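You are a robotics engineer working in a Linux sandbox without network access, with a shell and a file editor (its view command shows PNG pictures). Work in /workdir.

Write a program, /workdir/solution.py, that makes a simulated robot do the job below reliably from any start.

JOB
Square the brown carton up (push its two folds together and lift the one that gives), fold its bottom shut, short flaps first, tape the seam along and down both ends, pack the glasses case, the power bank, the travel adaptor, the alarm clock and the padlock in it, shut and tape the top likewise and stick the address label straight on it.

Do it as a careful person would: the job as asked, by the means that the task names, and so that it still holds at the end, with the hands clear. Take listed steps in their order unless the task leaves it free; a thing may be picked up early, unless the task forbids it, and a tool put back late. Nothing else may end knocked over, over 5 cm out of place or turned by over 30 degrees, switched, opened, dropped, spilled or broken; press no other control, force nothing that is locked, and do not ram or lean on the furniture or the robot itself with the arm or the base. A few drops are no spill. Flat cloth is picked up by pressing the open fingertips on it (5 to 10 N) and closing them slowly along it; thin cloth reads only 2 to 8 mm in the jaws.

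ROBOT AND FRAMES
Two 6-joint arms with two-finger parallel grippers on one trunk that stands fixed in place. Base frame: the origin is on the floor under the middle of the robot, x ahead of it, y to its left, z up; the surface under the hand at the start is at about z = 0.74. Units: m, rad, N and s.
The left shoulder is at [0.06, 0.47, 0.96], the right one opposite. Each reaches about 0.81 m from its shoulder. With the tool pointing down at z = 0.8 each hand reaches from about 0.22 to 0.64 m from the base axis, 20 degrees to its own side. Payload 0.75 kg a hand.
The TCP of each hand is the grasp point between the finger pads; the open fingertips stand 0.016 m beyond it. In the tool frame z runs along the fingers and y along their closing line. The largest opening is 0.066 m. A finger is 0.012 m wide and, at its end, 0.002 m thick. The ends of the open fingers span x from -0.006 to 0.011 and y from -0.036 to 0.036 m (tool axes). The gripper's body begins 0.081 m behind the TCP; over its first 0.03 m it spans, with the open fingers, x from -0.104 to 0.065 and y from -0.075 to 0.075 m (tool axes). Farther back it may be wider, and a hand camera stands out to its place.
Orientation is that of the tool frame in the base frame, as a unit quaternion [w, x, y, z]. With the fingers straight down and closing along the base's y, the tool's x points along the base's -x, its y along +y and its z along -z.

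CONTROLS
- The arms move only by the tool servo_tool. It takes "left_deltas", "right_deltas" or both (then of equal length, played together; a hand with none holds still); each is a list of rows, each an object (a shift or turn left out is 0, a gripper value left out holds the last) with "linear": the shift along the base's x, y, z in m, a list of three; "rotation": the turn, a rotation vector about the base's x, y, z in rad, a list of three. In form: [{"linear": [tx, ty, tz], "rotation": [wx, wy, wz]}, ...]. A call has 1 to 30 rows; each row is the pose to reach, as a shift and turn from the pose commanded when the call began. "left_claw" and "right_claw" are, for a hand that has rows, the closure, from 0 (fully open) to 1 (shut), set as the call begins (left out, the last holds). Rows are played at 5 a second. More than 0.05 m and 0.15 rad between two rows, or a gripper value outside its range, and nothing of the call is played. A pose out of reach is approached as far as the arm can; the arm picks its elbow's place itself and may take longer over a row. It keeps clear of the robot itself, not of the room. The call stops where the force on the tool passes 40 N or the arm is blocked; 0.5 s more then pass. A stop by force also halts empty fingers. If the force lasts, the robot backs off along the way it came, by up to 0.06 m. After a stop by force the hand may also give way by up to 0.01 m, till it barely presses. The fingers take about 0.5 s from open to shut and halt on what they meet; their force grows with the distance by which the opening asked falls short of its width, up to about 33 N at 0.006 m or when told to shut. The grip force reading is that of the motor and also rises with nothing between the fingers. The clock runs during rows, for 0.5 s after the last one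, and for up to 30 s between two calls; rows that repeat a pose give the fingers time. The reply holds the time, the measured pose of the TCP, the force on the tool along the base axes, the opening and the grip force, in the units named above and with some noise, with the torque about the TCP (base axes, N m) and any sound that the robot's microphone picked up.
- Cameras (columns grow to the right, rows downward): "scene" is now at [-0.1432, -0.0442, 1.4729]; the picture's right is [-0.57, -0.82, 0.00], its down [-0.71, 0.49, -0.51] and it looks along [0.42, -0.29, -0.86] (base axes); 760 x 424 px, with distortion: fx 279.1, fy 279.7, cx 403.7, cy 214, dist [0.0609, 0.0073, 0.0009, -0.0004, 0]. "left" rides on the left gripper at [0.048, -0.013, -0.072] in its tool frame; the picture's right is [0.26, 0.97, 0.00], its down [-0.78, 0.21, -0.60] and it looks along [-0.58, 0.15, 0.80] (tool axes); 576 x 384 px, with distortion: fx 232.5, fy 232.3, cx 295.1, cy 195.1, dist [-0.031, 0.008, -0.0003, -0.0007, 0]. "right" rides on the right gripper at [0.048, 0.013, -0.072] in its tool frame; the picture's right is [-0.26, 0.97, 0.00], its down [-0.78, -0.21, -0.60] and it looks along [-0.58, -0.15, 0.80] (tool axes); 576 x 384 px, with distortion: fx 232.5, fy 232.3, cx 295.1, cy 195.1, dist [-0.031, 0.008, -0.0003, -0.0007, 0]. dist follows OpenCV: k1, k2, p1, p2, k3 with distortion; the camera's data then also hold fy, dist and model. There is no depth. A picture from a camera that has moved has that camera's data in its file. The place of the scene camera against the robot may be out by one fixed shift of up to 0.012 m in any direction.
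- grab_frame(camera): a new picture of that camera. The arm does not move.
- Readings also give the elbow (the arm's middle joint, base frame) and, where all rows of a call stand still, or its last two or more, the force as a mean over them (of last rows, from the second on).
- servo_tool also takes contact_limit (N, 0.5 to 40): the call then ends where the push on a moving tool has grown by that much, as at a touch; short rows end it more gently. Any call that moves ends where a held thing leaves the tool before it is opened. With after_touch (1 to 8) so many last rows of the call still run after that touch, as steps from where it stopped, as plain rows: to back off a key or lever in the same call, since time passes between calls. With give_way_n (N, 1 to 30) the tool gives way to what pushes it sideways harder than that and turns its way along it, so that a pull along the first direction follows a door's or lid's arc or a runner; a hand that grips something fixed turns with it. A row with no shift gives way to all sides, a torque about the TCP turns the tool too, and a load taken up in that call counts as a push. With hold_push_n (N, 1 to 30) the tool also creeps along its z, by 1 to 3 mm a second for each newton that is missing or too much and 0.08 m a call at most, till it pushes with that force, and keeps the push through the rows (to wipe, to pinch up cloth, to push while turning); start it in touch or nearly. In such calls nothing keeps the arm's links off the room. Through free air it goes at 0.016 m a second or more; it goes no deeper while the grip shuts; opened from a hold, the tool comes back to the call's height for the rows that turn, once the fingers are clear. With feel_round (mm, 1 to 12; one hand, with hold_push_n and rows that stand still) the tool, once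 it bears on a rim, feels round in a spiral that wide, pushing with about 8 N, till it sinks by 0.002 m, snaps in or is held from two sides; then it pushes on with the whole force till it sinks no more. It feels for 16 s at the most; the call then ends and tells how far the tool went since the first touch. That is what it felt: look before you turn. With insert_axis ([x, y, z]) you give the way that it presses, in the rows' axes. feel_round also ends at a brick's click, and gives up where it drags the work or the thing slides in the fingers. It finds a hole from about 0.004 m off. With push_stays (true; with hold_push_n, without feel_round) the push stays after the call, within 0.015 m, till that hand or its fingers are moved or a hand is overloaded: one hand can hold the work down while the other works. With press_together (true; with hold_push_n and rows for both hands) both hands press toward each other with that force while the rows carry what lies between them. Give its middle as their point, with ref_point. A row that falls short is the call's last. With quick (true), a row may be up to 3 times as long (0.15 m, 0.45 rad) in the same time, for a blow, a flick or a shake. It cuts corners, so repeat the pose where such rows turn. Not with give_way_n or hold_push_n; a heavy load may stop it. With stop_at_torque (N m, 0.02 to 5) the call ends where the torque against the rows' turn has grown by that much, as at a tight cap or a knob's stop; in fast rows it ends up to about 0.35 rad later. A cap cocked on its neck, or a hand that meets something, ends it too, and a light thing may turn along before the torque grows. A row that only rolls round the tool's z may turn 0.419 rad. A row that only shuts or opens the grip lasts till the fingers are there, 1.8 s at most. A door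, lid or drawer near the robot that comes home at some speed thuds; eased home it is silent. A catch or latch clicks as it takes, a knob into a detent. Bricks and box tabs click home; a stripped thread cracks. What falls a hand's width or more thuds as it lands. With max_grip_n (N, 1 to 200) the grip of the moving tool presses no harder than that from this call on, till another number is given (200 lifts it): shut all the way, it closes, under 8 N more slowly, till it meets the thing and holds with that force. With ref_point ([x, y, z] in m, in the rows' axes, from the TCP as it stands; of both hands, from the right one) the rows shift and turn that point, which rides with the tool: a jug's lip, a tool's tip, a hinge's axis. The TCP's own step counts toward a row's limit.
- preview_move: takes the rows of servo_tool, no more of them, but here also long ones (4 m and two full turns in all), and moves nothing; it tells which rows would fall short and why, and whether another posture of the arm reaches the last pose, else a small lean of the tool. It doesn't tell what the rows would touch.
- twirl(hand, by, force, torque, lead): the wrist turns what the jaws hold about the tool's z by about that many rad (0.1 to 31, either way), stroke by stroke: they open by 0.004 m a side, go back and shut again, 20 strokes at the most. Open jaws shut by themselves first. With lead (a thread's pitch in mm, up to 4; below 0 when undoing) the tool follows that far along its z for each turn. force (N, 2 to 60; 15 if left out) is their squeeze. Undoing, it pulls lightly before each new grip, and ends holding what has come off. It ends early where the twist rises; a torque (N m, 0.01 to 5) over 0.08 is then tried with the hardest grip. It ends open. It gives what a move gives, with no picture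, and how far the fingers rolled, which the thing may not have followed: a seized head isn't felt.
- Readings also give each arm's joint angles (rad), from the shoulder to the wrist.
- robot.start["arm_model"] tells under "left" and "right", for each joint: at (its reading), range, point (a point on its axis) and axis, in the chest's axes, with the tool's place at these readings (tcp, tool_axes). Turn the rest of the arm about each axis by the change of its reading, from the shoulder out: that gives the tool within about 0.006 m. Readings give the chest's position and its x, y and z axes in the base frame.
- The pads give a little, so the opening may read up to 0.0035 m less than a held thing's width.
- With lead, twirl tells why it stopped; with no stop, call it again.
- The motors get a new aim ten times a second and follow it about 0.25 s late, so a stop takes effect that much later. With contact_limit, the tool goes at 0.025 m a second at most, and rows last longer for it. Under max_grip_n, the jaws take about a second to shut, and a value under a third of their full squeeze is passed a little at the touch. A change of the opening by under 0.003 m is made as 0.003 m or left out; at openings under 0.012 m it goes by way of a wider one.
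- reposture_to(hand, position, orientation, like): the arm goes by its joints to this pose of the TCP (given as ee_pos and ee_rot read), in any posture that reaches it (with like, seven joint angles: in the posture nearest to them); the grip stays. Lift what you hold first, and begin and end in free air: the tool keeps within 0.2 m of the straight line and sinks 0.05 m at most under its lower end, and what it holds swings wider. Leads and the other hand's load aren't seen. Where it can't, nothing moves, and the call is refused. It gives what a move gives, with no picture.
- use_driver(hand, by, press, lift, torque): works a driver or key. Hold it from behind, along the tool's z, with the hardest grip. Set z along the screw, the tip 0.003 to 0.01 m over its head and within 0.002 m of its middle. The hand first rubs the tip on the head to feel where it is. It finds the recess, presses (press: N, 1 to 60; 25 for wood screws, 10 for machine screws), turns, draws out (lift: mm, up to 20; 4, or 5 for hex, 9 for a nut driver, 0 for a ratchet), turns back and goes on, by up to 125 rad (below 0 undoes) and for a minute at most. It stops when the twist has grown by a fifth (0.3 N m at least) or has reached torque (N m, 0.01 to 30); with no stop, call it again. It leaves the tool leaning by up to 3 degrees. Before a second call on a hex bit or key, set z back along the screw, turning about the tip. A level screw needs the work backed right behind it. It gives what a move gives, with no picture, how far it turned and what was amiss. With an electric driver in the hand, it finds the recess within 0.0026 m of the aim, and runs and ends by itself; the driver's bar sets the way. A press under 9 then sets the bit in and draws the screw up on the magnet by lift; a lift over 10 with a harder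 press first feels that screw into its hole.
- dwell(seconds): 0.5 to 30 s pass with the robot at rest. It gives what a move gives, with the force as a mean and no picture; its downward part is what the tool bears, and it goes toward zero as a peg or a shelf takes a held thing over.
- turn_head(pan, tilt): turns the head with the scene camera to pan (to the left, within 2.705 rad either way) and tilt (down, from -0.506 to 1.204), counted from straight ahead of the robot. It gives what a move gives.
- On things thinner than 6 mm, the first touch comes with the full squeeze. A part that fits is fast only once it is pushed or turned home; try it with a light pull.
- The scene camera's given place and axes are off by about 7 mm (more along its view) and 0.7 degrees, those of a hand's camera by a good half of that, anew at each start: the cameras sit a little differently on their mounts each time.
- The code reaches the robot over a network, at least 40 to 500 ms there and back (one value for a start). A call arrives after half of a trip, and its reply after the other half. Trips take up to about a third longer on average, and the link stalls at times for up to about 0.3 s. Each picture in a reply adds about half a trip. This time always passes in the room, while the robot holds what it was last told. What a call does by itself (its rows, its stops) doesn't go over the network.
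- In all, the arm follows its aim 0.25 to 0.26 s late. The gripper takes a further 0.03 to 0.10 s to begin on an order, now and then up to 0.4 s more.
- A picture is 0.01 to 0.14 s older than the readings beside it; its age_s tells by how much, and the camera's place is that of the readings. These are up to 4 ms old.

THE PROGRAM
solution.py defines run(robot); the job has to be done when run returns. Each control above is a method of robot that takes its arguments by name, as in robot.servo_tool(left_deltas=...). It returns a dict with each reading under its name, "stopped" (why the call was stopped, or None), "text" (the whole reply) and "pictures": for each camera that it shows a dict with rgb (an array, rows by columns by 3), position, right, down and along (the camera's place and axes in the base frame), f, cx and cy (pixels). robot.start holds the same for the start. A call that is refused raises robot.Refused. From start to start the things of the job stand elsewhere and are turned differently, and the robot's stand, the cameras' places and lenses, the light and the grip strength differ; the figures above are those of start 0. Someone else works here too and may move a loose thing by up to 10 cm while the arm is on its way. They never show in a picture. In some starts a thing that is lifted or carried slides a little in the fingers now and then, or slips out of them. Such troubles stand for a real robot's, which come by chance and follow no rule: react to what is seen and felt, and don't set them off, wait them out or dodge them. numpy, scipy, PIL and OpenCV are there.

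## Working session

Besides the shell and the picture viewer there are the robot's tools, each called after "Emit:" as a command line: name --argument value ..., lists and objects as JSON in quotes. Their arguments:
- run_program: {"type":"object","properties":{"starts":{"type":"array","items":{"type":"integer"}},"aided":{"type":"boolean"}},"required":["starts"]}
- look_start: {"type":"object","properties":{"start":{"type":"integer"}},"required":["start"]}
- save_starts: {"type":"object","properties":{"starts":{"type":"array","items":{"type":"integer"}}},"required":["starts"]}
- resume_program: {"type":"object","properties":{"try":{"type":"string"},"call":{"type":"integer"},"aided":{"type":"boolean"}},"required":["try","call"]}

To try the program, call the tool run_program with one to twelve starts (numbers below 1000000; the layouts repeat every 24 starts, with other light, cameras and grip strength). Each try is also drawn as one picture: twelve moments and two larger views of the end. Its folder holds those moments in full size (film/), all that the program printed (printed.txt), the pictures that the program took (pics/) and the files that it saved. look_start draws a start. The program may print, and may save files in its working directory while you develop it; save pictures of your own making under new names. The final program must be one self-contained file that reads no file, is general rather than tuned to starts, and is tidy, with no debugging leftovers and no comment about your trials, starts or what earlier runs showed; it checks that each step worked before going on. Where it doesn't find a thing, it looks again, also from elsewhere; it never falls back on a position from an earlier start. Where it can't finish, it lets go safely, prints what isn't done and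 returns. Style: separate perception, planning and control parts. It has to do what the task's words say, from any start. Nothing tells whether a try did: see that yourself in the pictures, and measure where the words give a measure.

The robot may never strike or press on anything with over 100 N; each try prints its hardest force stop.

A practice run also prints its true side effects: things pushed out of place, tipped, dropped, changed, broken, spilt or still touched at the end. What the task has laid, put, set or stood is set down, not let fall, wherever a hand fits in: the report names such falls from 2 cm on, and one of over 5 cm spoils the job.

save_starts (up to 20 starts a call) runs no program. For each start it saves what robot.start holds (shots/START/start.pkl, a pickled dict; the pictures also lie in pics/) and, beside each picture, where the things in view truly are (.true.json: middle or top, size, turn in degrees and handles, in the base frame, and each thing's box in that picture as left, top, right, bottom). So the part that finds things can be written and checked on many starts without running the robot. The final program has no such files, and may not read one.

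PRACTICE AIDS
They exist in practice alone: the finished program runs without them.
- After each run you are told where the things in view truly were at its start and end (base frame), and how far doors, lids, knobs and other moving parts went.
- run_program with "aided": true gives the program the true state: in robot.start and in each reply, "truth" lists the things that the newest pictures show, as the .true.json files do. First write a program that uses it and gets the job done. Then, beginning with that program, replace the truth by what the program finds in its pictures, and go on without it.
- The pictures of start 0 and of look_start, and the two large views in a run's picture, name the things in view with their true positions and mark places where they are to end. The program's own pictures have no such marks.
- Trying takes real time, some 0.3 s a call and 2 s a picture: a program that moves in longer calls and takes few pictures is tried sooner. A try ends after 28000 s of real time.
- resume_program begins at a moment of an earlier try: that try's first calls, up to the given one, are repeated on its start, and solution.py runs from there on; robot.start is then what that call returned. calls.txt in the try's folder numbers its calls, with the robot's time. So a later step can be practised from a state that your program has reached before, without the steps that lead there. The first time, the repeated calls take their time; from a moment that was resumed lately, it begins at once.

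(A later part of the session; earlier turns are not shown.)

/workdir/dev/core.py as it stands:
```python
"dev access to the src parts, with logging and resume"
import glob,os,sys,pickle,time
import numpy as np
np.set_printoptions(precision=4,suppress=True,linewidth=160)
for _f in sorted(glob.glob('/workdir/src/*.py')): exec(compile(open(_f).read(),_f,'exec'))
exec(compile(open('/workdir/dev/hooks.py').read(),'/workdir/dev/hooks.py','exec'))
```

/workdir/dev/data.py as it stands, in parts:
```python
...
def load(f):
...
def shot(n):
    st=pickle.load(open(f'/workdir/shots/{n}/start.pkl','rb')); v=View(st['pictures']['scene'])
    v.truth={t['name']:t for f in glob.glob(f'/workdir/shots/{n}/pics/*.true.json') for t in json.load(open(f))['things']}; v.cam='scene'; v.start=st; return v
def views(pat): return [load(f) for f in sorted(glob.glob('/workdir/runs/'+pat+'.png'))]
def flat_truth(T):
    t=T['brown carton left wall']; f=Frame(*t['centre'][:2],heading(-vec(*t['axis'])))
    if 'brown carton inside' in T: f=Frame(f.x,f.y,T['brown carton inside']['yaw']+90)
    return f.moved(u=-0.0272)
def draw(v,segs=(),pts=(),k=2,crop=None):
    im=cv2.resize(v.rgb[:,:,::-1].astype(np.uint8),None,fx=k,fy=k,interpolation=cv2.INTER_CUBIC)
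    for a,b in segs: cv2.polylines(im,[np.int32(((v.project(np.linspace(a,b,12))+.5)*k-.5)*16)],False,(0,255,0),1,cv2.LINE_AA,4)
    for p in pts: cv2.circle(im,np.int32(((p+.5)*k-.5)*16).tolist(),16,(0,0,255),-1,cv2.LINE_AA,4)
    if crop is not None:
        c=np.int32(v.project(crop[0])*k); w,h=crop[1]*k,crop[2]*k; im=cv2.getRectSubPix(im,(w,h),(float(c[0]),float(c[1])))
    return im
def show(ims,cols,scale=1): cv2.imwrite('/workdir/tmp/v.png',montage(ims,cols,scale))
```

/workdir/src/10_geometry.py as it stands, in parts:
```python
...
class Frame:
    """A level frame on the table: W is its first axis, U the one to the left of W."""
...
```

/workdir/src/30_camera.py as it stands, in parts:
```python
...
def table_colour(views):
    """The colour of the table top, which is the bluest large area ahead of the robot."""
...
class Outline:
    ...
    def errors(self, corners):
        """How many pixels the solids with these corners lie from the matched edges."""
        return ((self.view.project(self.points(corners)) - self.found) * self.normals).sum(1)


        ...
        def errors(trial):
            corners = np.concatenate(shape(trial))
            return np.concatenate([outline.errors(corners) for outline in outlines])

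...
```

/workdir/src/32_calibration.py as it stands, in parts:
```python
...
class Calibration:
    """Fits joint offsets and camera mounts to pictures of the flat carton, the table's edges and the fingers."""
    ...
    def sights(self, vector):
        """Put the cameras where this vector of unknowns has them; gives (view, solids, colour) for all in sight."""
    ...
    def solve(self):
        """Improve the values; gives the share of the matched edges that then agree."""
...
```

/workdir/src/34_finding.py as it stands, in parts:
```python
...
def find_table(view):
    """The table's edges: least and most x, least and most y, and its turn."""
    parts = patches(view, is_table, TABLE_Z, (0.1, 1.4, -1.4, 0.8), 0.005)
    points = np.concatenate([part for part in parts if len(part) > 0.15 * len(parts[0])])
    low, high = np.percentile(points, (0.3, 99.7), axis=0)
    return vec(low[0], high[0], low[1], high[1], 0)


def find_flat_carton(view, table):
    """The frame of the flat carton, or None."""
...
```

```bash
cd /workdir; cat dev/lib.py
```

```text
import numpy as np, pickle, os, time, json, cv2
from scipy.spatial.transform import Rotation as Rot
np.set_printoptions(precision=4,suppress=True,linewidth=160)
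A=lambda *v: np.array(v,float)
def unit(v): v=np.asarray(v,float); return v/np.linalg.norm(v)
def rv(v): return Rot.from_rotvec(v).as_matrix()
def Rx(a): return rv([a,0,0])
def Ry(a): return rv([0,a,0])
def Rz(a): return rv([0,0,a])
def logR(R): return Rot.from_matrix(R).as_rotvec()
def q_of(R):
    x,y,z,w=Rot.from_matrix(R).as_quat(); return [float(w),float(x),float(y),float(z)]
def R_of(q): return Rot.from_quat([q[1],q[2],q[3],q[0]]).as_matrix()
def frame(z,yhint):
    z=unit(z); y=np.array(yhint,float); y=unit(y-z*(y@z))
    return np.column_stack([np.cross(y,z),y,z])
def framex(z,xhint):
    z=unit(z); x=np.array(xhint,float); x=unit(x-z*(x@z))
    return np.column_stack([x,np.cross(z,x),z])
D=np.radians
SH={'left':A(0.06,0.47,0.96),'right':A(0.06,-0.47,0.96)}
SG={'left':A(-1,1,1,-1,1,-1),'right':A(1,1,1,1,1,1)}
LO=A(-3.05433,-1.81514,0.03491,-3.05433,-1.8326,-3.05433); HI=A(3.05433,1.22173,3.10669,3.05433,2.19911,3.05433)
LT=0.1997
def fk(h,q,full=False):
    q=np.asarray(q)*SG[h]
    R1=Rz(q[0]); R2=R1@Ry(q[1]); e=SH[h]+R2@A(0.0596,0,0.3); R3=R2@Ry(q[2]); w=e+R3@A(0,0,0.3)
    R4=R3@Rz(q[3]); R5=R4@Ry(q[4]); R=R5@Rz(q[5]); p=w+R@A(0,0,LT)
    if full: return p,R,e,w,[R1,R2,R3,R4,R5]
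    return p,R
def ik(h,p,R):
    "all in-range solutions"
    w=p-R[:,2]*LT-SH[h]; q0=np.arctan2(w[1],w[0]); r=np.hypot(w[0],w[1]); d=np.hypot(r,w[2])
    L1=np.hypot(0.0596,0.3); a=np.arctan2(0.0596,0.3)
    c=(d*d-L1*L1-0.09)/(2*L1*0.3)
    if abs(c)>1: return []
    b=np.arccos(c); q2=b+a; q1=np.arctan2(r,w[2])-np.arctan2(0.3*np.sin(b),L1+0.3*np.cos(b))-a
    M=(Rz(q0)@Ry(q1+q2)).T@R
    out=[]
    for s in (1,-1):
        q4=s*np.arccos(np.clip(M[2,2],-1,1)); q3=np.arctan2(s*M[1,2],s*M[0,2]); q5=np.arctan2(s*M[2,1],-s*M[2,0])
        q=A(q0,q1,q2,q3,q4,q5)*SG[h]
        if np.all(q>LO) and np.all(q<HI): out.append(q)
    return out
def q7(q): return [float(x) for x in (q[0],q[1],0,q[2],q[3],q[4],q[5])]
def q6(q): return A(q[0],q[1],q[3],q[4],q[5],q[6])
def jaxes(h,q):
    p,R,e,w,Rs=fk(h,q,True); s=SG[h]
    ax=[A(0,0,1),Rs[0][:,1],Rs[1][:,1],Rs[2][:,2],Rs[3][:,1],R[:,2]]; pt=[SH[h],SH[h],e,w,w,w]
    return p,R,e,w,np.array([a*x for a,x in zip(ax,s)]),np.array(pt)
def gtorque(h,q,load=None):
    p,R,e,w,ax,pt=jaxes(h,q)
    ms=[(0.8,SH[h]+(e-SH[h])*0.7,2),(0.32,e+(w-e)*0.35,3),(0.41,e+(w-e)*0.83,4),(0.115,w+R[:,2]*0.047,5),(0.55,w+R@A(-0.012,0,0.1),6)]
    if load: ms.append((load[0],p+R@load[1],6))
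    t=np.zeros(6)
    for m,c,n in ms: t[:n]+=(np.cross(c-pt[:n],A(0,0,-9.81*m))*ax[:n]).sum(1)
    return t
SAG=A(0.011,0.003,0.0026,0.013,0.013,0.03); COMP=A(0.011,0.0038,0.0044,0.013,0.013,0.096)
def near(h,p,R,q):
    s=ik(h,p,R)
    if not s: raise ValueError(f'no ik {h} {p} {R[:,2]}')
    return min(s,key=lambda x:np.abs(x-q).sum())
def branch(k,poses,q0):
    best=[]
    for q in ik(k,*poses[0]):
        qq=q; m=9
        for (p0,R0),(p1,R1) in zip(poses,poses[1:]):
            for f in np.linspace(0,1,9)[1:]:
                S=ik(k,p0+f*(p1-p0),rv(f*logR(R1@R0.T))@R0)
                q2=min(S,key=lambda x:np.abs(x-qq).sum()) if S else qq+9
                m=min(m,(q2-LO).min(),(HI-q2).min(),1.2-np.abs(q2-qq).max()); qq=q2
        best.append((min(m,0.15)-0.001*np.abs(q-q0).sum(),q))
    if not best: raise ValueError(f'no ik {k} {poses[0]}')
    m,q=max(best,key=lambda x:x[0])
    if m<0: import sys; sys.stderr.write(f'no clean branch {k} {m}\n')
    return q
OFF14={'right':D([-1.38,-0.1,0.1,4.5,-0.42,-0.15]),'left':D([-0.05,0.05,-0.35,-0.34,0.67,-2.4])}
MOUNT14={'right':np.r_[D([-0.41,-0.37,0.13]),0.0047,0.0001,-0.0033],'left':np.r_[D([-0.14,-0.25,0.33]),0,-0.0003,0.0044]}
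class Hand: pass
class Bot:
    def __init__(s,robot,state=None):
        s.r=robot; s.h={k:Hand() for k in SH}; s.n=0; s.truth={}; s.log=[]; s.heard=[]; s.clock=0; s.vars={}
        for k in SH: s.h[k].off=OFF14[k]
        if state: s.load(state)
        else:
            s.take(robot.start)
            for k,h in s.h.items():
                h.cp,h.cR=h.rp.copy(),h.rR.copy(); h.dp,h.dR=h.p,h.R; h.dq=h.q+h.off; h.dir=np.zeros(6); h.load=None
    def load(s,state):
        d=pickle.load(open(state,'rb')); s.n=d['n']; s.truth=d['truth']; s.vars=d['vars']; s.clock=d['clock']
        for k in SH: s.h[k].__dict__.update(d[k])
    def save(s):
        os.makedirs('st',exist_ok=True)
        pickle.dump({'n':s.n,'truth':s.truth,'vars':s.vars,'clock':s.clock,**{k:s.h[k].__dict__ for k in SH}},open(f'st/{s.n}.pkl','wb'))
    def take(s,r):
        for t in r.get('truth',[]): s.truth[t['name']]=dict(t,n=s.n)
        s.last=r
        if 'left_ee_pos' not in r: return
        s.clock=r['clock']
        for k,h in s.h.items():
            h.q=q6(r[k+'_joint angles']); h.rp=A(*r[k+'_ee_pos']); h.rR=R_of(r[k+'_ee_rot']); p0,R0=fk(k,h.q); h.p,h.R=fk(k,h.q+h.off); h.p=h.p+h.rp-p0; h.f=A(*r[k+'_wrist_force']); h.t=A(*r[k+'_ft_torque'])
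            h.open=r[k+'_opening']; h.grip=r[k+'_gripper_force']
    def call(s,name,**kw):
        s.n+=1
        try: r=getattr(s.r,name)(**kw)
        except s.r.Refused as e:
            print('REFUSED',name,e); s.save(); raise
        s.take(r)
        for l in r['text'].split('\n'):
            if l.startswith('heard') or 'leant' in l: print('   >>',s.n,l); s.heard.append((s.n,l))
        return r
    def show(s,hs,tag=''):
        for k in hs:
            h=s.h[k]; print(f'[{s.n} t={s.clock}] {tag} {k[0]} p={h.p.round(3)} err={((h.p-h.dp)*1000).round(1)} rerr={np.degrees(logR(h.R@h.dR.T)).round(1)} f={h.f} op={h.open} g={h.grip}'+(f' STOP {s.last["stopped"]}' if s.last.get('stopped') else ''))
        for l in s.last['text'].split('\n'):
            if not l.startswith(('heard','stops so far','clock','left_','right_','chest','head','left joints','right joints')): print('   >>',l)
    def aim(s,k,p,R,q=None):
        h=s.h[k]; q=near(k,p,R,h.dq) if q is None else q
        h.dir=np.clip(h.dir+(q-h.dq)/0.003,-1,1); h.dq=q; h.dp,h.dR=p,R
        g=gtorque(k,q,h.load); fr=A(2,5+1.3*abs(g[1]),3+1.3*abs(g[2]),3,3,3)*1e-3*0.85
        g0=gtorque(k,q); qc=q-h.off-SAG*g0-COMP*(g-g0)+fr*h.dir
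        F=getattr(h,'F',None)
        if F is not None:
            h.Fn=getattr(h,'Fn',np.zeros(3)); d=F-h.Fn; h.Fn=h.Fn+d*min(1,getattr(h,'Frate',2.5)/(np.linalg.norm(d)+1e-9))
            _,_,_,_,ax,pt=jaxes(k,q); qc=qc+COMP*(np.cross(p+R@getattr(h,'Fat',np.zeros(3))-pt,h.Fn)*ax).sum(1)
        return qc
    def jump(s,k,p,R,like=None,then=[]):
        p=A(*p); h=s.h[k]
        if then: like=branch(k,[(p,R)]+then,h.dq)
        qc=s.aim(k,p,R,like); cp,cR=fk(k,qc)
        r=s.call('reposture_to',hand=k,position=cp.tolist(),orientation=q_of(cR),like=q7(qc))
        h.cp,h.cR=cp,cR; s.show([k],'jump'); s.save(); return r
    def glide(s,k,p,R,like=None,then=[],v=0.15,w=0.6):
        h=s.h[k]; q=branch(k,[(p,R)]+then,h.dq) if then else near(k,p,R,h.dq if like is None else like); q0=h.dq
        P=[fk(k,q0+t*(q-q0)) for t in np.linspace(0,1,41)]
        T=max(max(np.linalg.norm(a[0]-c[0])/v,np.linalg.norm(logR(a[1]@c[1].T))/w) for a,c in zip(P,P[1:]))*40
        n=int(np.ceil(max(T,np.abs(q-q0).max()/0.8)/0.2))
        r=s.rows({k:[fk(k,q0+t*(q-q0)) for t in np.linspace(0,1,n+1)[1:]]}); print('   glide dq',np.degrees(h.q+h.off-q).round(1)); return r
    def rows(s,paths,claw={},quiet=False,**kw):
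        "paths: hand -> list of poses (one per row)"
        n=max(len(v) for v in paths.values())
        for i in range(0,n,30):
            a=dict(kw)
            for k,v in paths.items():
                h=s.h[k]; v=[fk(k,s.aim(k,A(*p),R)) for p,R in (v+[v[-1]]*(n-len(v)))[i:i+30]]
                a[k+'_deltas']=[{'linear':(p-h.cp).tolist(),'rotation':logR(R@h.cR.T).tolist()} for p,R in v]
                if k in claw and i==0: a[k+'_claw']=float(claw[k])
                h.np_,h.nR=v[-1]
            r=s.call('servo_tool',**a)
            for k in paths: h=s.h[k]; h.cp,h.cR=A(*h.np_),h.nR
            if not quiet or r['stopped']: s.show(paths,'rows')
            if r['stopped']:
                for k in paths:
                    h=s.h[k]; h.dp,h.dR,h.dq=h.p,h.R,h.q+h.off; h.dir=np.zeros(6); h.cp,h.cR=h.rp,h.rR; h.Fn=np.zeros(3)
            s.save()
            if r['stopped']: break
        return r
    def move(s,left=None,right=None,v=0.15,w=0.6,claw={},**kw):
        "each hand: a pose or list of way poses; (p,None) keeps the turn"
        W={k:(x if isinstance(x,list) else [x]) for k,x in (('left',left),('right',right)) if x is not None}
        m=max(len(x) for x in W.values()); cur={k:(s.h[k].dp,s.h[k].dR) for k in W}
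        dense={k:[cur[k]] for k in W}; T=[0]
        for j in range(m):
            t=1e-4
            for k in W:
                p,R=W[k][min(j,len(W[k])-1)]; p0,R0=dense[k][-1]
                p=p0 if p is None else A(*p); R=R0 if R is None else R
                dense[k].append((p,R)); t=max(t,np.linalg.norm(p-p0)/v,np.linalg.norm(logR(R@R0.T))/w)
            T.append(T[-1]+t)
        n=max(1,int(np.ceil(T[-1]/0.2))); paths={k:[] for k in W}
        for t in np.linspace(0,T[-1],n+1)[1:]:
            j=min(np.searchsorted(T,t),m); f=(t-T[j-1])/(T[j]-T[j-1])
            for k in W:
                (p0,R0),(p1,R1)=dense[k][j-1],dense[k][j]
                paths[k].append((p0+f*(p1-p0),rv(f*logR(R1@R0.T))@R0))
        return s.rows(paths,claw,**kw)
    def grip(s,k,c,n=3,**kw):
        h=s.h[k]; return s.rows({k:[(h.dp,h.dR)]*n},{k:c},**kw)
    def pic(s,c,tag=None):
        r=s.call('grab_frame',camera=c); s.save(); p=dict(r['pictures'][c])
        if c in SH:
            h=s.h[c]; p0,R0=fk(c,h.q); p1,R1=fk(c,h.q+h.off); m=MOUNT14[c]; Q=R1@rv(m[:3])@R0.T; p['raw']={a:p[a] for a in('position','right','down','along')}
            p['position']=p1+R1@(R0.T@(p['position']-p0)+m[3:])
            for a in('right','down','along'): p[a]=Q@p[a]
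        os.makedirs('my',exist_ok=True)
        name=f'my/{s.n:03d}_{c}'+(f'_{tag}' if tag else '')
        cv2.imwrite(name+'.png',p['rgb'][:,:,::-1]); pickle.dump({'pic':p,'truth':r.get('truth'),'hands':{k:dict(s.h[k].__dict__) for k in SH}},open(name+'.pkl','wb'))
        return p
    def head(s,pan,tilt):
        s.call('turn_head',pan=pan,tilt=tilt); s.save()
    def wait(s,t):
        s.call('dwell',seconds=t); s.save()
    def carton(s,*only):
        out=[]; o2=[]
        for n,t in s.truth.items():
            if t['n']!=s.n: continue
            if 'now' in t: out.append(f"{n.replace('brown carton ','').replace(' flap','').replace(' wall','').replace(' bottom','B').replace(' top','T')}={t['now']:g}")
            elif n=='brown carton' or any(o in n for o in only) or ('tape' in n and 'gun' not in n): o2.append(f"{n.split()[-1]} {t.get('centre',t.get('top'))} yaw {t.get('yaw')} tilt {t.get('tilt')}")
        print('    T',' '.join(sorted(out)),'|','; '.join(o2))
    def see(s,c='scene',*only):
        s.pic(c); s.carton(*only)
def project(pic,P):
    P=np.atleast_2d(P)-pic['position']; x=P@pic['right']; y=P@pic['down']; z=P@pic['along']; x=x/z; y=y/z
    k1,k2,p1,p2,k3=pic['dist']; r2=x*x+y*y; g=1+k1*r2+k2*r2*r2+k3*r2**3
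    return np.stack([pic['cx']+pic['f']*(x*g+2*p1*x*y+p2*(r2+2*x*x)),pic['cy']+pic['fy']*(y*g+p1*(r2+2*y*y)+2*p2*x*y)],1)
def rays(pic,uv):
    K=np.array([[pic['f'],0,pic['cx']],[0,pic['fy'],pic['cy']],[0,0,1]])
    n=cv2.undistortPoints(np.asarray(uv,float).reshape(-1,1,2),K,np.asarray(pic['dist'],float)).reshape(-1,2)
    return n[:,:1]*pic['right']+n[:,1:]*pic['down']+pic['along']
def onz(pic,uv,z):
    d=rays(pic,uv); return pic['position']+d*((z-pic['position'][2])/d[:,2])[:,None]
def planeview(pic,o,ex,ey,rx,ry,res=0.0005,grid=0.02):
    xs=np.arange(rx[0],rx[1],res); ys=np.arange(ry[0],ry[1],res); X,Y=np.meshgrid(xs,ys)
    uv=project(pic,o+X.reshape(-1,1)*ex+Y.reshape(-1,1)*ey).astype(np.float32).reshape(*X.shape,2)
    im=cv2.remap(np.ascontiguousarray(pic['rgb'][:,:,::-1]),uv[...,0],uv[...,1],cv2.INTER_CUBIC)
    if grid:
        g=im.copy()
        for v in np.arange(np.ceil(rx[0]/grid),rx[1]/grid)*grid:
            u=int(round((v-rx[0])/res)); cv2.line(g,(u,0),(u,im.shape[0]),(0,255,255),1); cv2.putText(im,f'{v*100:.0f}',(u+2,10),0,0.38,(0,0,255),1)
        for v in np.arange(np.ceil(ry[0]/grid),ry[1]/grid)*grid:
            u=int(round((v-ry[0])/res)); cv2.line(g,(0,u),(im.shape[1],u),(0,255,255),1); cv2.putText(im,f'{v*100:.0f}',(0,u-2),0,0.38,(0,0,255),1)
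        im=cv2.addWeighted(im,0.75,g,0.25,0)
    return im

def begin(robot,state=None):
    import sys,glob
    sys.stdout=open('log.txt','w',buffering=1)
    if state: state=glob.glob(f'/workdir/runs/{state[0]:03d}_*/st/{state[1]}.pkl')[0]
    return Bot(robot,state)
DOWN=frame([0,0,-1],[0,1,0])
TIP=A(0.0037,0,0.016); Z=A(0,0,1)
def at(p,R,t=TIP): return (p-R@t,R)
def aimz(head,pitch): return A(np.cos(D(head))*np.cos(D(pitch)),np.sin(D(head))*np.cos(D(pitch)),-np.sin(D(pitch)))
def tool(head,pitch,roll=0):
    "z heading/pitch below horizontal; roll 0: closing axis level, D405 up"
    return Rz(D(head))@Ry(D(90+pitch))@Rz(D(roll))
def boxpose(b,z):
    t=b.truth['brown carton']; w=t['yaw']+90
    Y=Rz(D(w)); c=A(*t['centre'])+Y[:,0]*0.0995; c[2]=z; return c,w
```

```bash
cd /workdir; ls -t tmp/*.py | head -5; cat $(ls -t tmp/*.py | head -1); cat dev/layouts.py; ls runs/090_start9/my | head -40; python3 - <<'E'
import json,glob
for n in (9,14):
    for t in json.load(open(f'/workdir/shots/{n}/pics/000_scene.true.json'))['things']:
        if 'carton' in t['name'] and ('flap' not in t['name'] or 'front' in t['name']): print({k:v for k,v in t.items() if k!='box'})
E
```

```text
tmp/t.py
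tmp/an4.py
tmp/an3.py
tmp/an2.py
tmp/comp2.py
import sys; sys.path.insert(0,'/workdir/dev')
from data import *
import core
def tube2(g):
    IU,IW,FL,inL,inS,sh,HH=g; shear=sh
    across = IW * vec(sin(shear), -cos(shear), 0)
    ring = np.array([-IU * Y, IU * Y, IU * Y + 2 * across, 2 * across - IU * Y]) / 2
    panels = []
    for wall in range(4):
        a, b = ring[wall], ring[(wall + 1) % 4]
        along, half = unit(b - a), norm(b - a) / 2
        out = np.cross(Z, along)
        middle, hinge = (a + b + BOARD * out) / 2, HALF_HEIGHT - HH * (wall % 2); i=(inL,inS)[wall%2]
        panels.append(middle + brick((-half, half), (-BOARD / 2, BOARD / 2), (-hinge, hinge)) @ [along, out, Z])
        for end in (Z,-Z): panels.append(middle + hinge * end + brick((i - half, half - i), (-BOARD / 2, BOARD / 2), (0, FL)) @ [along,out,end])
    return np.array(panels)@[Z,Y,-X]+Z*(TABLE_Z+BOARD)
class C2(Calibration):
    def sights(s,vector):
        g=vector[11:18]
        if not np.array_equal(g,getattr(s,'g',None)): s.g=g.copy(); s.panels=tube2(g)
        return Calibration.sights(s,vector)
ims=[]
for n in map(int,sys.argv[1:]):
    V=views(f'090_start{n}/my/*'); v=V[0]; f=flat_truth(shot(n).truth); v.table_colour=table_colour([v]); table=find_table(v); print(n)
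    C=C2(table); C.unknown('g',(.25,.195,.099,.003,.003,2,.0035),(.003,.003,.002,.003,.003,.3,.002))
    for k in ('right','left'):
        H=[x for x in V if x.cam==k][1:]; tc=table_colour(H)
        for x in H: x.table_colour=tc
        C.add(k,v,H,f); C.unknown((k,'carton'),(f.x,f.y,f.yaw),(.0003,.0003,.3))
    C.solve(); X_=C.values; S=C.sights(np.concatenate(list(C.values.values())))
    e=np.concatenate([o.errors(np.concatenate(s[1])) for o,s in zip(C.outlines,S)])
    print(' ',len(e),np.percentile(np.abs(e),(50,80)).round(3),X_['table'].round(3),(X_['scene'][3:]*1e3).round(0),X_['g'])
    for k in ('right','left'): c2=Frame(*X_[k,'carton']); print('    ',k[0],deg(X_[k,'offsets']).round(2),(X_[k,'mount'][3:]*1e3).round(1),((c2.origin-f.origin)*1e3).round(1)[:2],round(c2.yaw-f.yaw,2))
    if n==9:
        segs=[(p[i],p[i|k]) for p in S[0][1] for i in range(8) for k in (1,2,4) if not i&k]
        H=[x for x in V if x.cam=='right'][1:]
        show([draw(x,segs,k=2)[:700,:800] for x in (H[1],H[5])],2)
import sys; sys.path.insert(0,'/workdir/dev'); sys.path.insert(0,'/workdir/tmp')
from lib import *; from mont import montage
import glob
ims=[]
for n in range(24):
    st=pickle.load(open(f'/workdir/shots/{n}/start.pkl','rb')); pic=st['pictures']['scene']
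    im=planeview(pic,A(0.85,0.5,0.74),A(0,-1,0),A(-1,0,0),(0,1.4),(0,0.7),0.0036,0)
    T={}
    for f in glob.glob(f'/workdir/shots/{n}/pics/*.true.json'):
        for t in json.load(open(f))['things']: T[t['name']]=t
    px=lambda p:(int((0.5-p[1])/0.0036),int((0.85-p[0])/0.0036))
    for k,t in T.items():
        if 'size' in t and 'centre' in t:
            c=A(*t['centre']); R=Rz(D(t['yaw'])); sx,sy=t['size'][0]/2,t['size'][1]/2; q=[(-sx,-sy),(sx,-sy),(sx,sy),(-sx,sy)]
            if k=='brown carton': q=[(-.124,-.146),(.315,-.146),(.315,.146),(-.124,.146)]
            cv2.polylines(im,[np.array([px(c+R@A(a,b,0)) for a,b in q])],True,(0,0,255) if 'feeder' in k else (0,255,255),1)
    cv2.line(im,px((0.85,0)),px((0.15,0)),(0,255,0),1); cv2.line(im,px((0.45,0.5)),px((0.45,-0.9)),(0,255,0),1)
    cv2.putText(im,str(n),(3,16),0,0.6,(0,0,255),2); ims.append(im)
cv2.imwrite('/workdir/tmp/v.png',montage(ims,4))
006_scene.pkl
006_scene.png
007_left.pkl
007_left.png
009_left.pkl
009_left.png
011_left.pkl
011_left.png
013_left.pkl
013_left.png
015_left.pkl
015_left.png
018_left.pkl
018_left.png
020_left.pkl
020_left.png
022_left.pkl
022_left.png
025_right.pkl
025_right.png
027_right.pkl
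027_right.png
030_right.pkl
030_right.png
032_right.pkl
032_right.png
034_right.pkl
034_right.png
037_right.pkl
037_right.png
039_right.pkl
039_right.png
042_right.pkl
042_right.png
044_scene.pkl
044_scene.png
{'name': 'brown carton inside', 'top': [0.482, -0.251, 0.841], 'size': [0.238, 0.183], 'yaw': -99.0}
{'name': 'brown carton front bottom flap', 'centre': [0.427, -0.243, 0.742], 'handles': [[0.393, -0.197, 0.742]], 'moves': 'turns', 'axis': [0.15, 0.99, 0.0], 'pivot': [0.476, -0.25, 0.742], 'now': 0.0, 'shut_open': [90.0, 0.0]}
{'name': 'brown carton left wall', 'centre': [0.528, -0.231, 0.749], 'moves': 'turns', 'axis': [-0.99, 0.15, 0.0], 'pivot': [0.513, -0.327, 0.751], 'now': 2.0, 'shut_open': [90.0, 0.0]}
{'name': 'brown carton back wall', 'centre': [0.494, -0.45, 0.752], 'moves': 'turns', 'axis': [-0.99, 0.15, 0.0], 'pivot': [0.475, -0.574, 0.75], 'now': 178.0, 'shut_open': [90.0, 0.0]}
{'name': 'brown carton front top flap', 'centre': [0.62, -0.273, 0.742], 'handles': [[0.661, -0.279, 0.742]], 'moves': 'turns', 'axis': [-0.15, -0.99, 0.0], 'pivot': [0.571, -0.265, 0.742], 'now': 0.0, 'shut_open': [90.0, 0.0]}
{'name': 'brown carton', 'centre': [0.497, -0.145, 0.742], 'size': [0.25, 0.096, 0.004], 'yaw': -90.0, 'tilt': 0, 'foot_top_z': [0.74, 0.743]}
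{'name': 'brown carton inside', 'top': [0.455, -0.145, 0.841], 'size': [0.238, 0.183], 'yaw': -90.0}
{'name': 'brown carton front bottom flap', 'centre': [0.399, -0.145, 0.742], 'handles': [[0.358, -0.104, 0.742]], 'moves': 'turns', 'axis': [0.0, 1.0, 0.0], 'pivot': [0.449, -0.145, 0.742], 'now': 0.0, 'shut_open': [90.0, 0.0]}
{'name': 'brown carton left wall', 'centre': [0.497, -0.117, 0.749], 'moves': 'turns', 'axis': [-1.0, 0.0, 0.0], 'pivot': [0.497, -0.215, 0.751], 'now': 2.0, 'shut_open': [90.0, 0.0]}
```

```bash
cd /workdir; cat > tmp/t.py <<'E'
import sys; sys.path.insert(0,'/workdir/dev')
from data import *
ims=[]
for n in map(int,sys.argv[1:]):
    V=views(f'090_start{n}/my/*'); v=V[0]; f=flat_truth(shot(n).truth); v.table_colour=table_colour([v]); table=find_table(v); g=find_flat_carton(v,table); print(n,g,f)
    C=Calibration(table)
    for k in ('right','left'):
        H=[x for x in V if x.cam==k][1:]; tc=table_colour(H)
        for x in H: x.table_colour=tc
        C.add(k,v,H,g); C.solve(); X_=C.values; S=C.sights(np.concatenate(list(C.values.values())))
        e=np.concatenate([o.errors(np.concatenate(s[1])) for o,s in zip(C.outlines,S)])
        print(' ',len(e),np.percentile(np.abs(e),(50,80)).round(3),X_['table'].round(3),(X_['scene'][3:]*1e3).round(0),[round(len(o.found)/max(o.expected,1),2) for o in C.outlines if o.expected>150])
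        for k in C.sessions: c2=Frame(*X_[k,'carton']); print('    ',k[0],deg(X_[k,'offsets']).round(2),(X_[k,'mount'][3:]*1e3).round(1),((c2.origin-f.origin)*1e3).round(1)[:2],round(c2.yaw-f.yaw,2))
    if n==9:
        segs=[(p[i],p[i|k]) for p in S[0][1] for i in range(8) for k in (1,2,4) if not i&k]
        H=[x for x in V if x.cam=='right'][1:]
        show([draw(x,[],[p for o in C.outlines if o.view is x for p in o.found],k=1) for x in H[:6]],3,0.9)
E
python3 tmp/t.py 9 8
```

```text
9 (0.5316, -0.2805, -9.0) (0.5237, -0.2579, -9.0)
  1495 [0.308 0.743] [ 0.297  1.147 -1.007  0.351 -0.034] [-17.   1.   4.] [np.float64(0.77), np.float64(0.84), np.float64(0.29), np.float64(0.8), np.float64(0.72)]
     r [ 0.85  0.12  0.   -5.24  1.44 -1.33] [ 1.   3.  -4.5] [ -4.  -10.4] 0.25
  3255 [0.297 0.752] [ 0.298  1.151 -1.006  0.36  -0.143] [-20.   9.   7.] [np.float64(0.77), np.float64(0.89), np.float64(0.29), np.float64(0.79), np.float64(0.72), np.float64(0.78), np.float64(0.84), np.float64(0.74), np.float64(0.8), np.float64(0.8), np.float64(0.72), np.float64(0.74)]
     r [ 1.03  0.01  0.12 -5.21  1.44 -1.1 ] [ 0.9  2.8 -4. ] [-4.3 -8.1] 0.2
     l [ 0.14  0.1   0.23 -0.01  0.8  -0.86] [ 0.4  2.7 -2.1] [-4.7 -1.5] -0.03
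8 (0.4184, -0.2107, 3.3) (0.4124, -0.2122, 3.0)
  1423 [0.247 0.714] [ 0.259  1.118 -0.953  0.416  0.016] [8. 2. 3.] [np.float64(0.79), np.float64(0.74), np.float64(0.5), np.float64(0.79), np.float64(0.4), np.float64(0.76), np.float64(0.68)]
     r [ 0.25  0.13 -0.37 -0.19 -1.24 -0.66] [-1.5  2.8 -2.4] [7.5 0.5] 0.08
  3057 [0.189 0.528] [ 0.258  1.116 -0.948  0.417  0.071] [8. 1. 2.] [np.float64(0.8), np.float64(0.74), np.float64(0.5), np.float64(0.78), np.float64(0.4), np.float64(0.75), np.float64(0.69), np.float64(0.67), np.float64(0.77), np.float64(0.8), np.float64(0.78), np.float64(0.63)]
     r [ 0.42  0.14 -0.37 -0.18 -1.24 -0.59] [-1.4  2.8 -2.5] [6.8 1.6] 0.18
     l [-0.63 -0.16  0.4   0.67 -0.12 -0.2 ] [ 1.2 -5.5 -2.6] [5.8 2.2] 0.07
```

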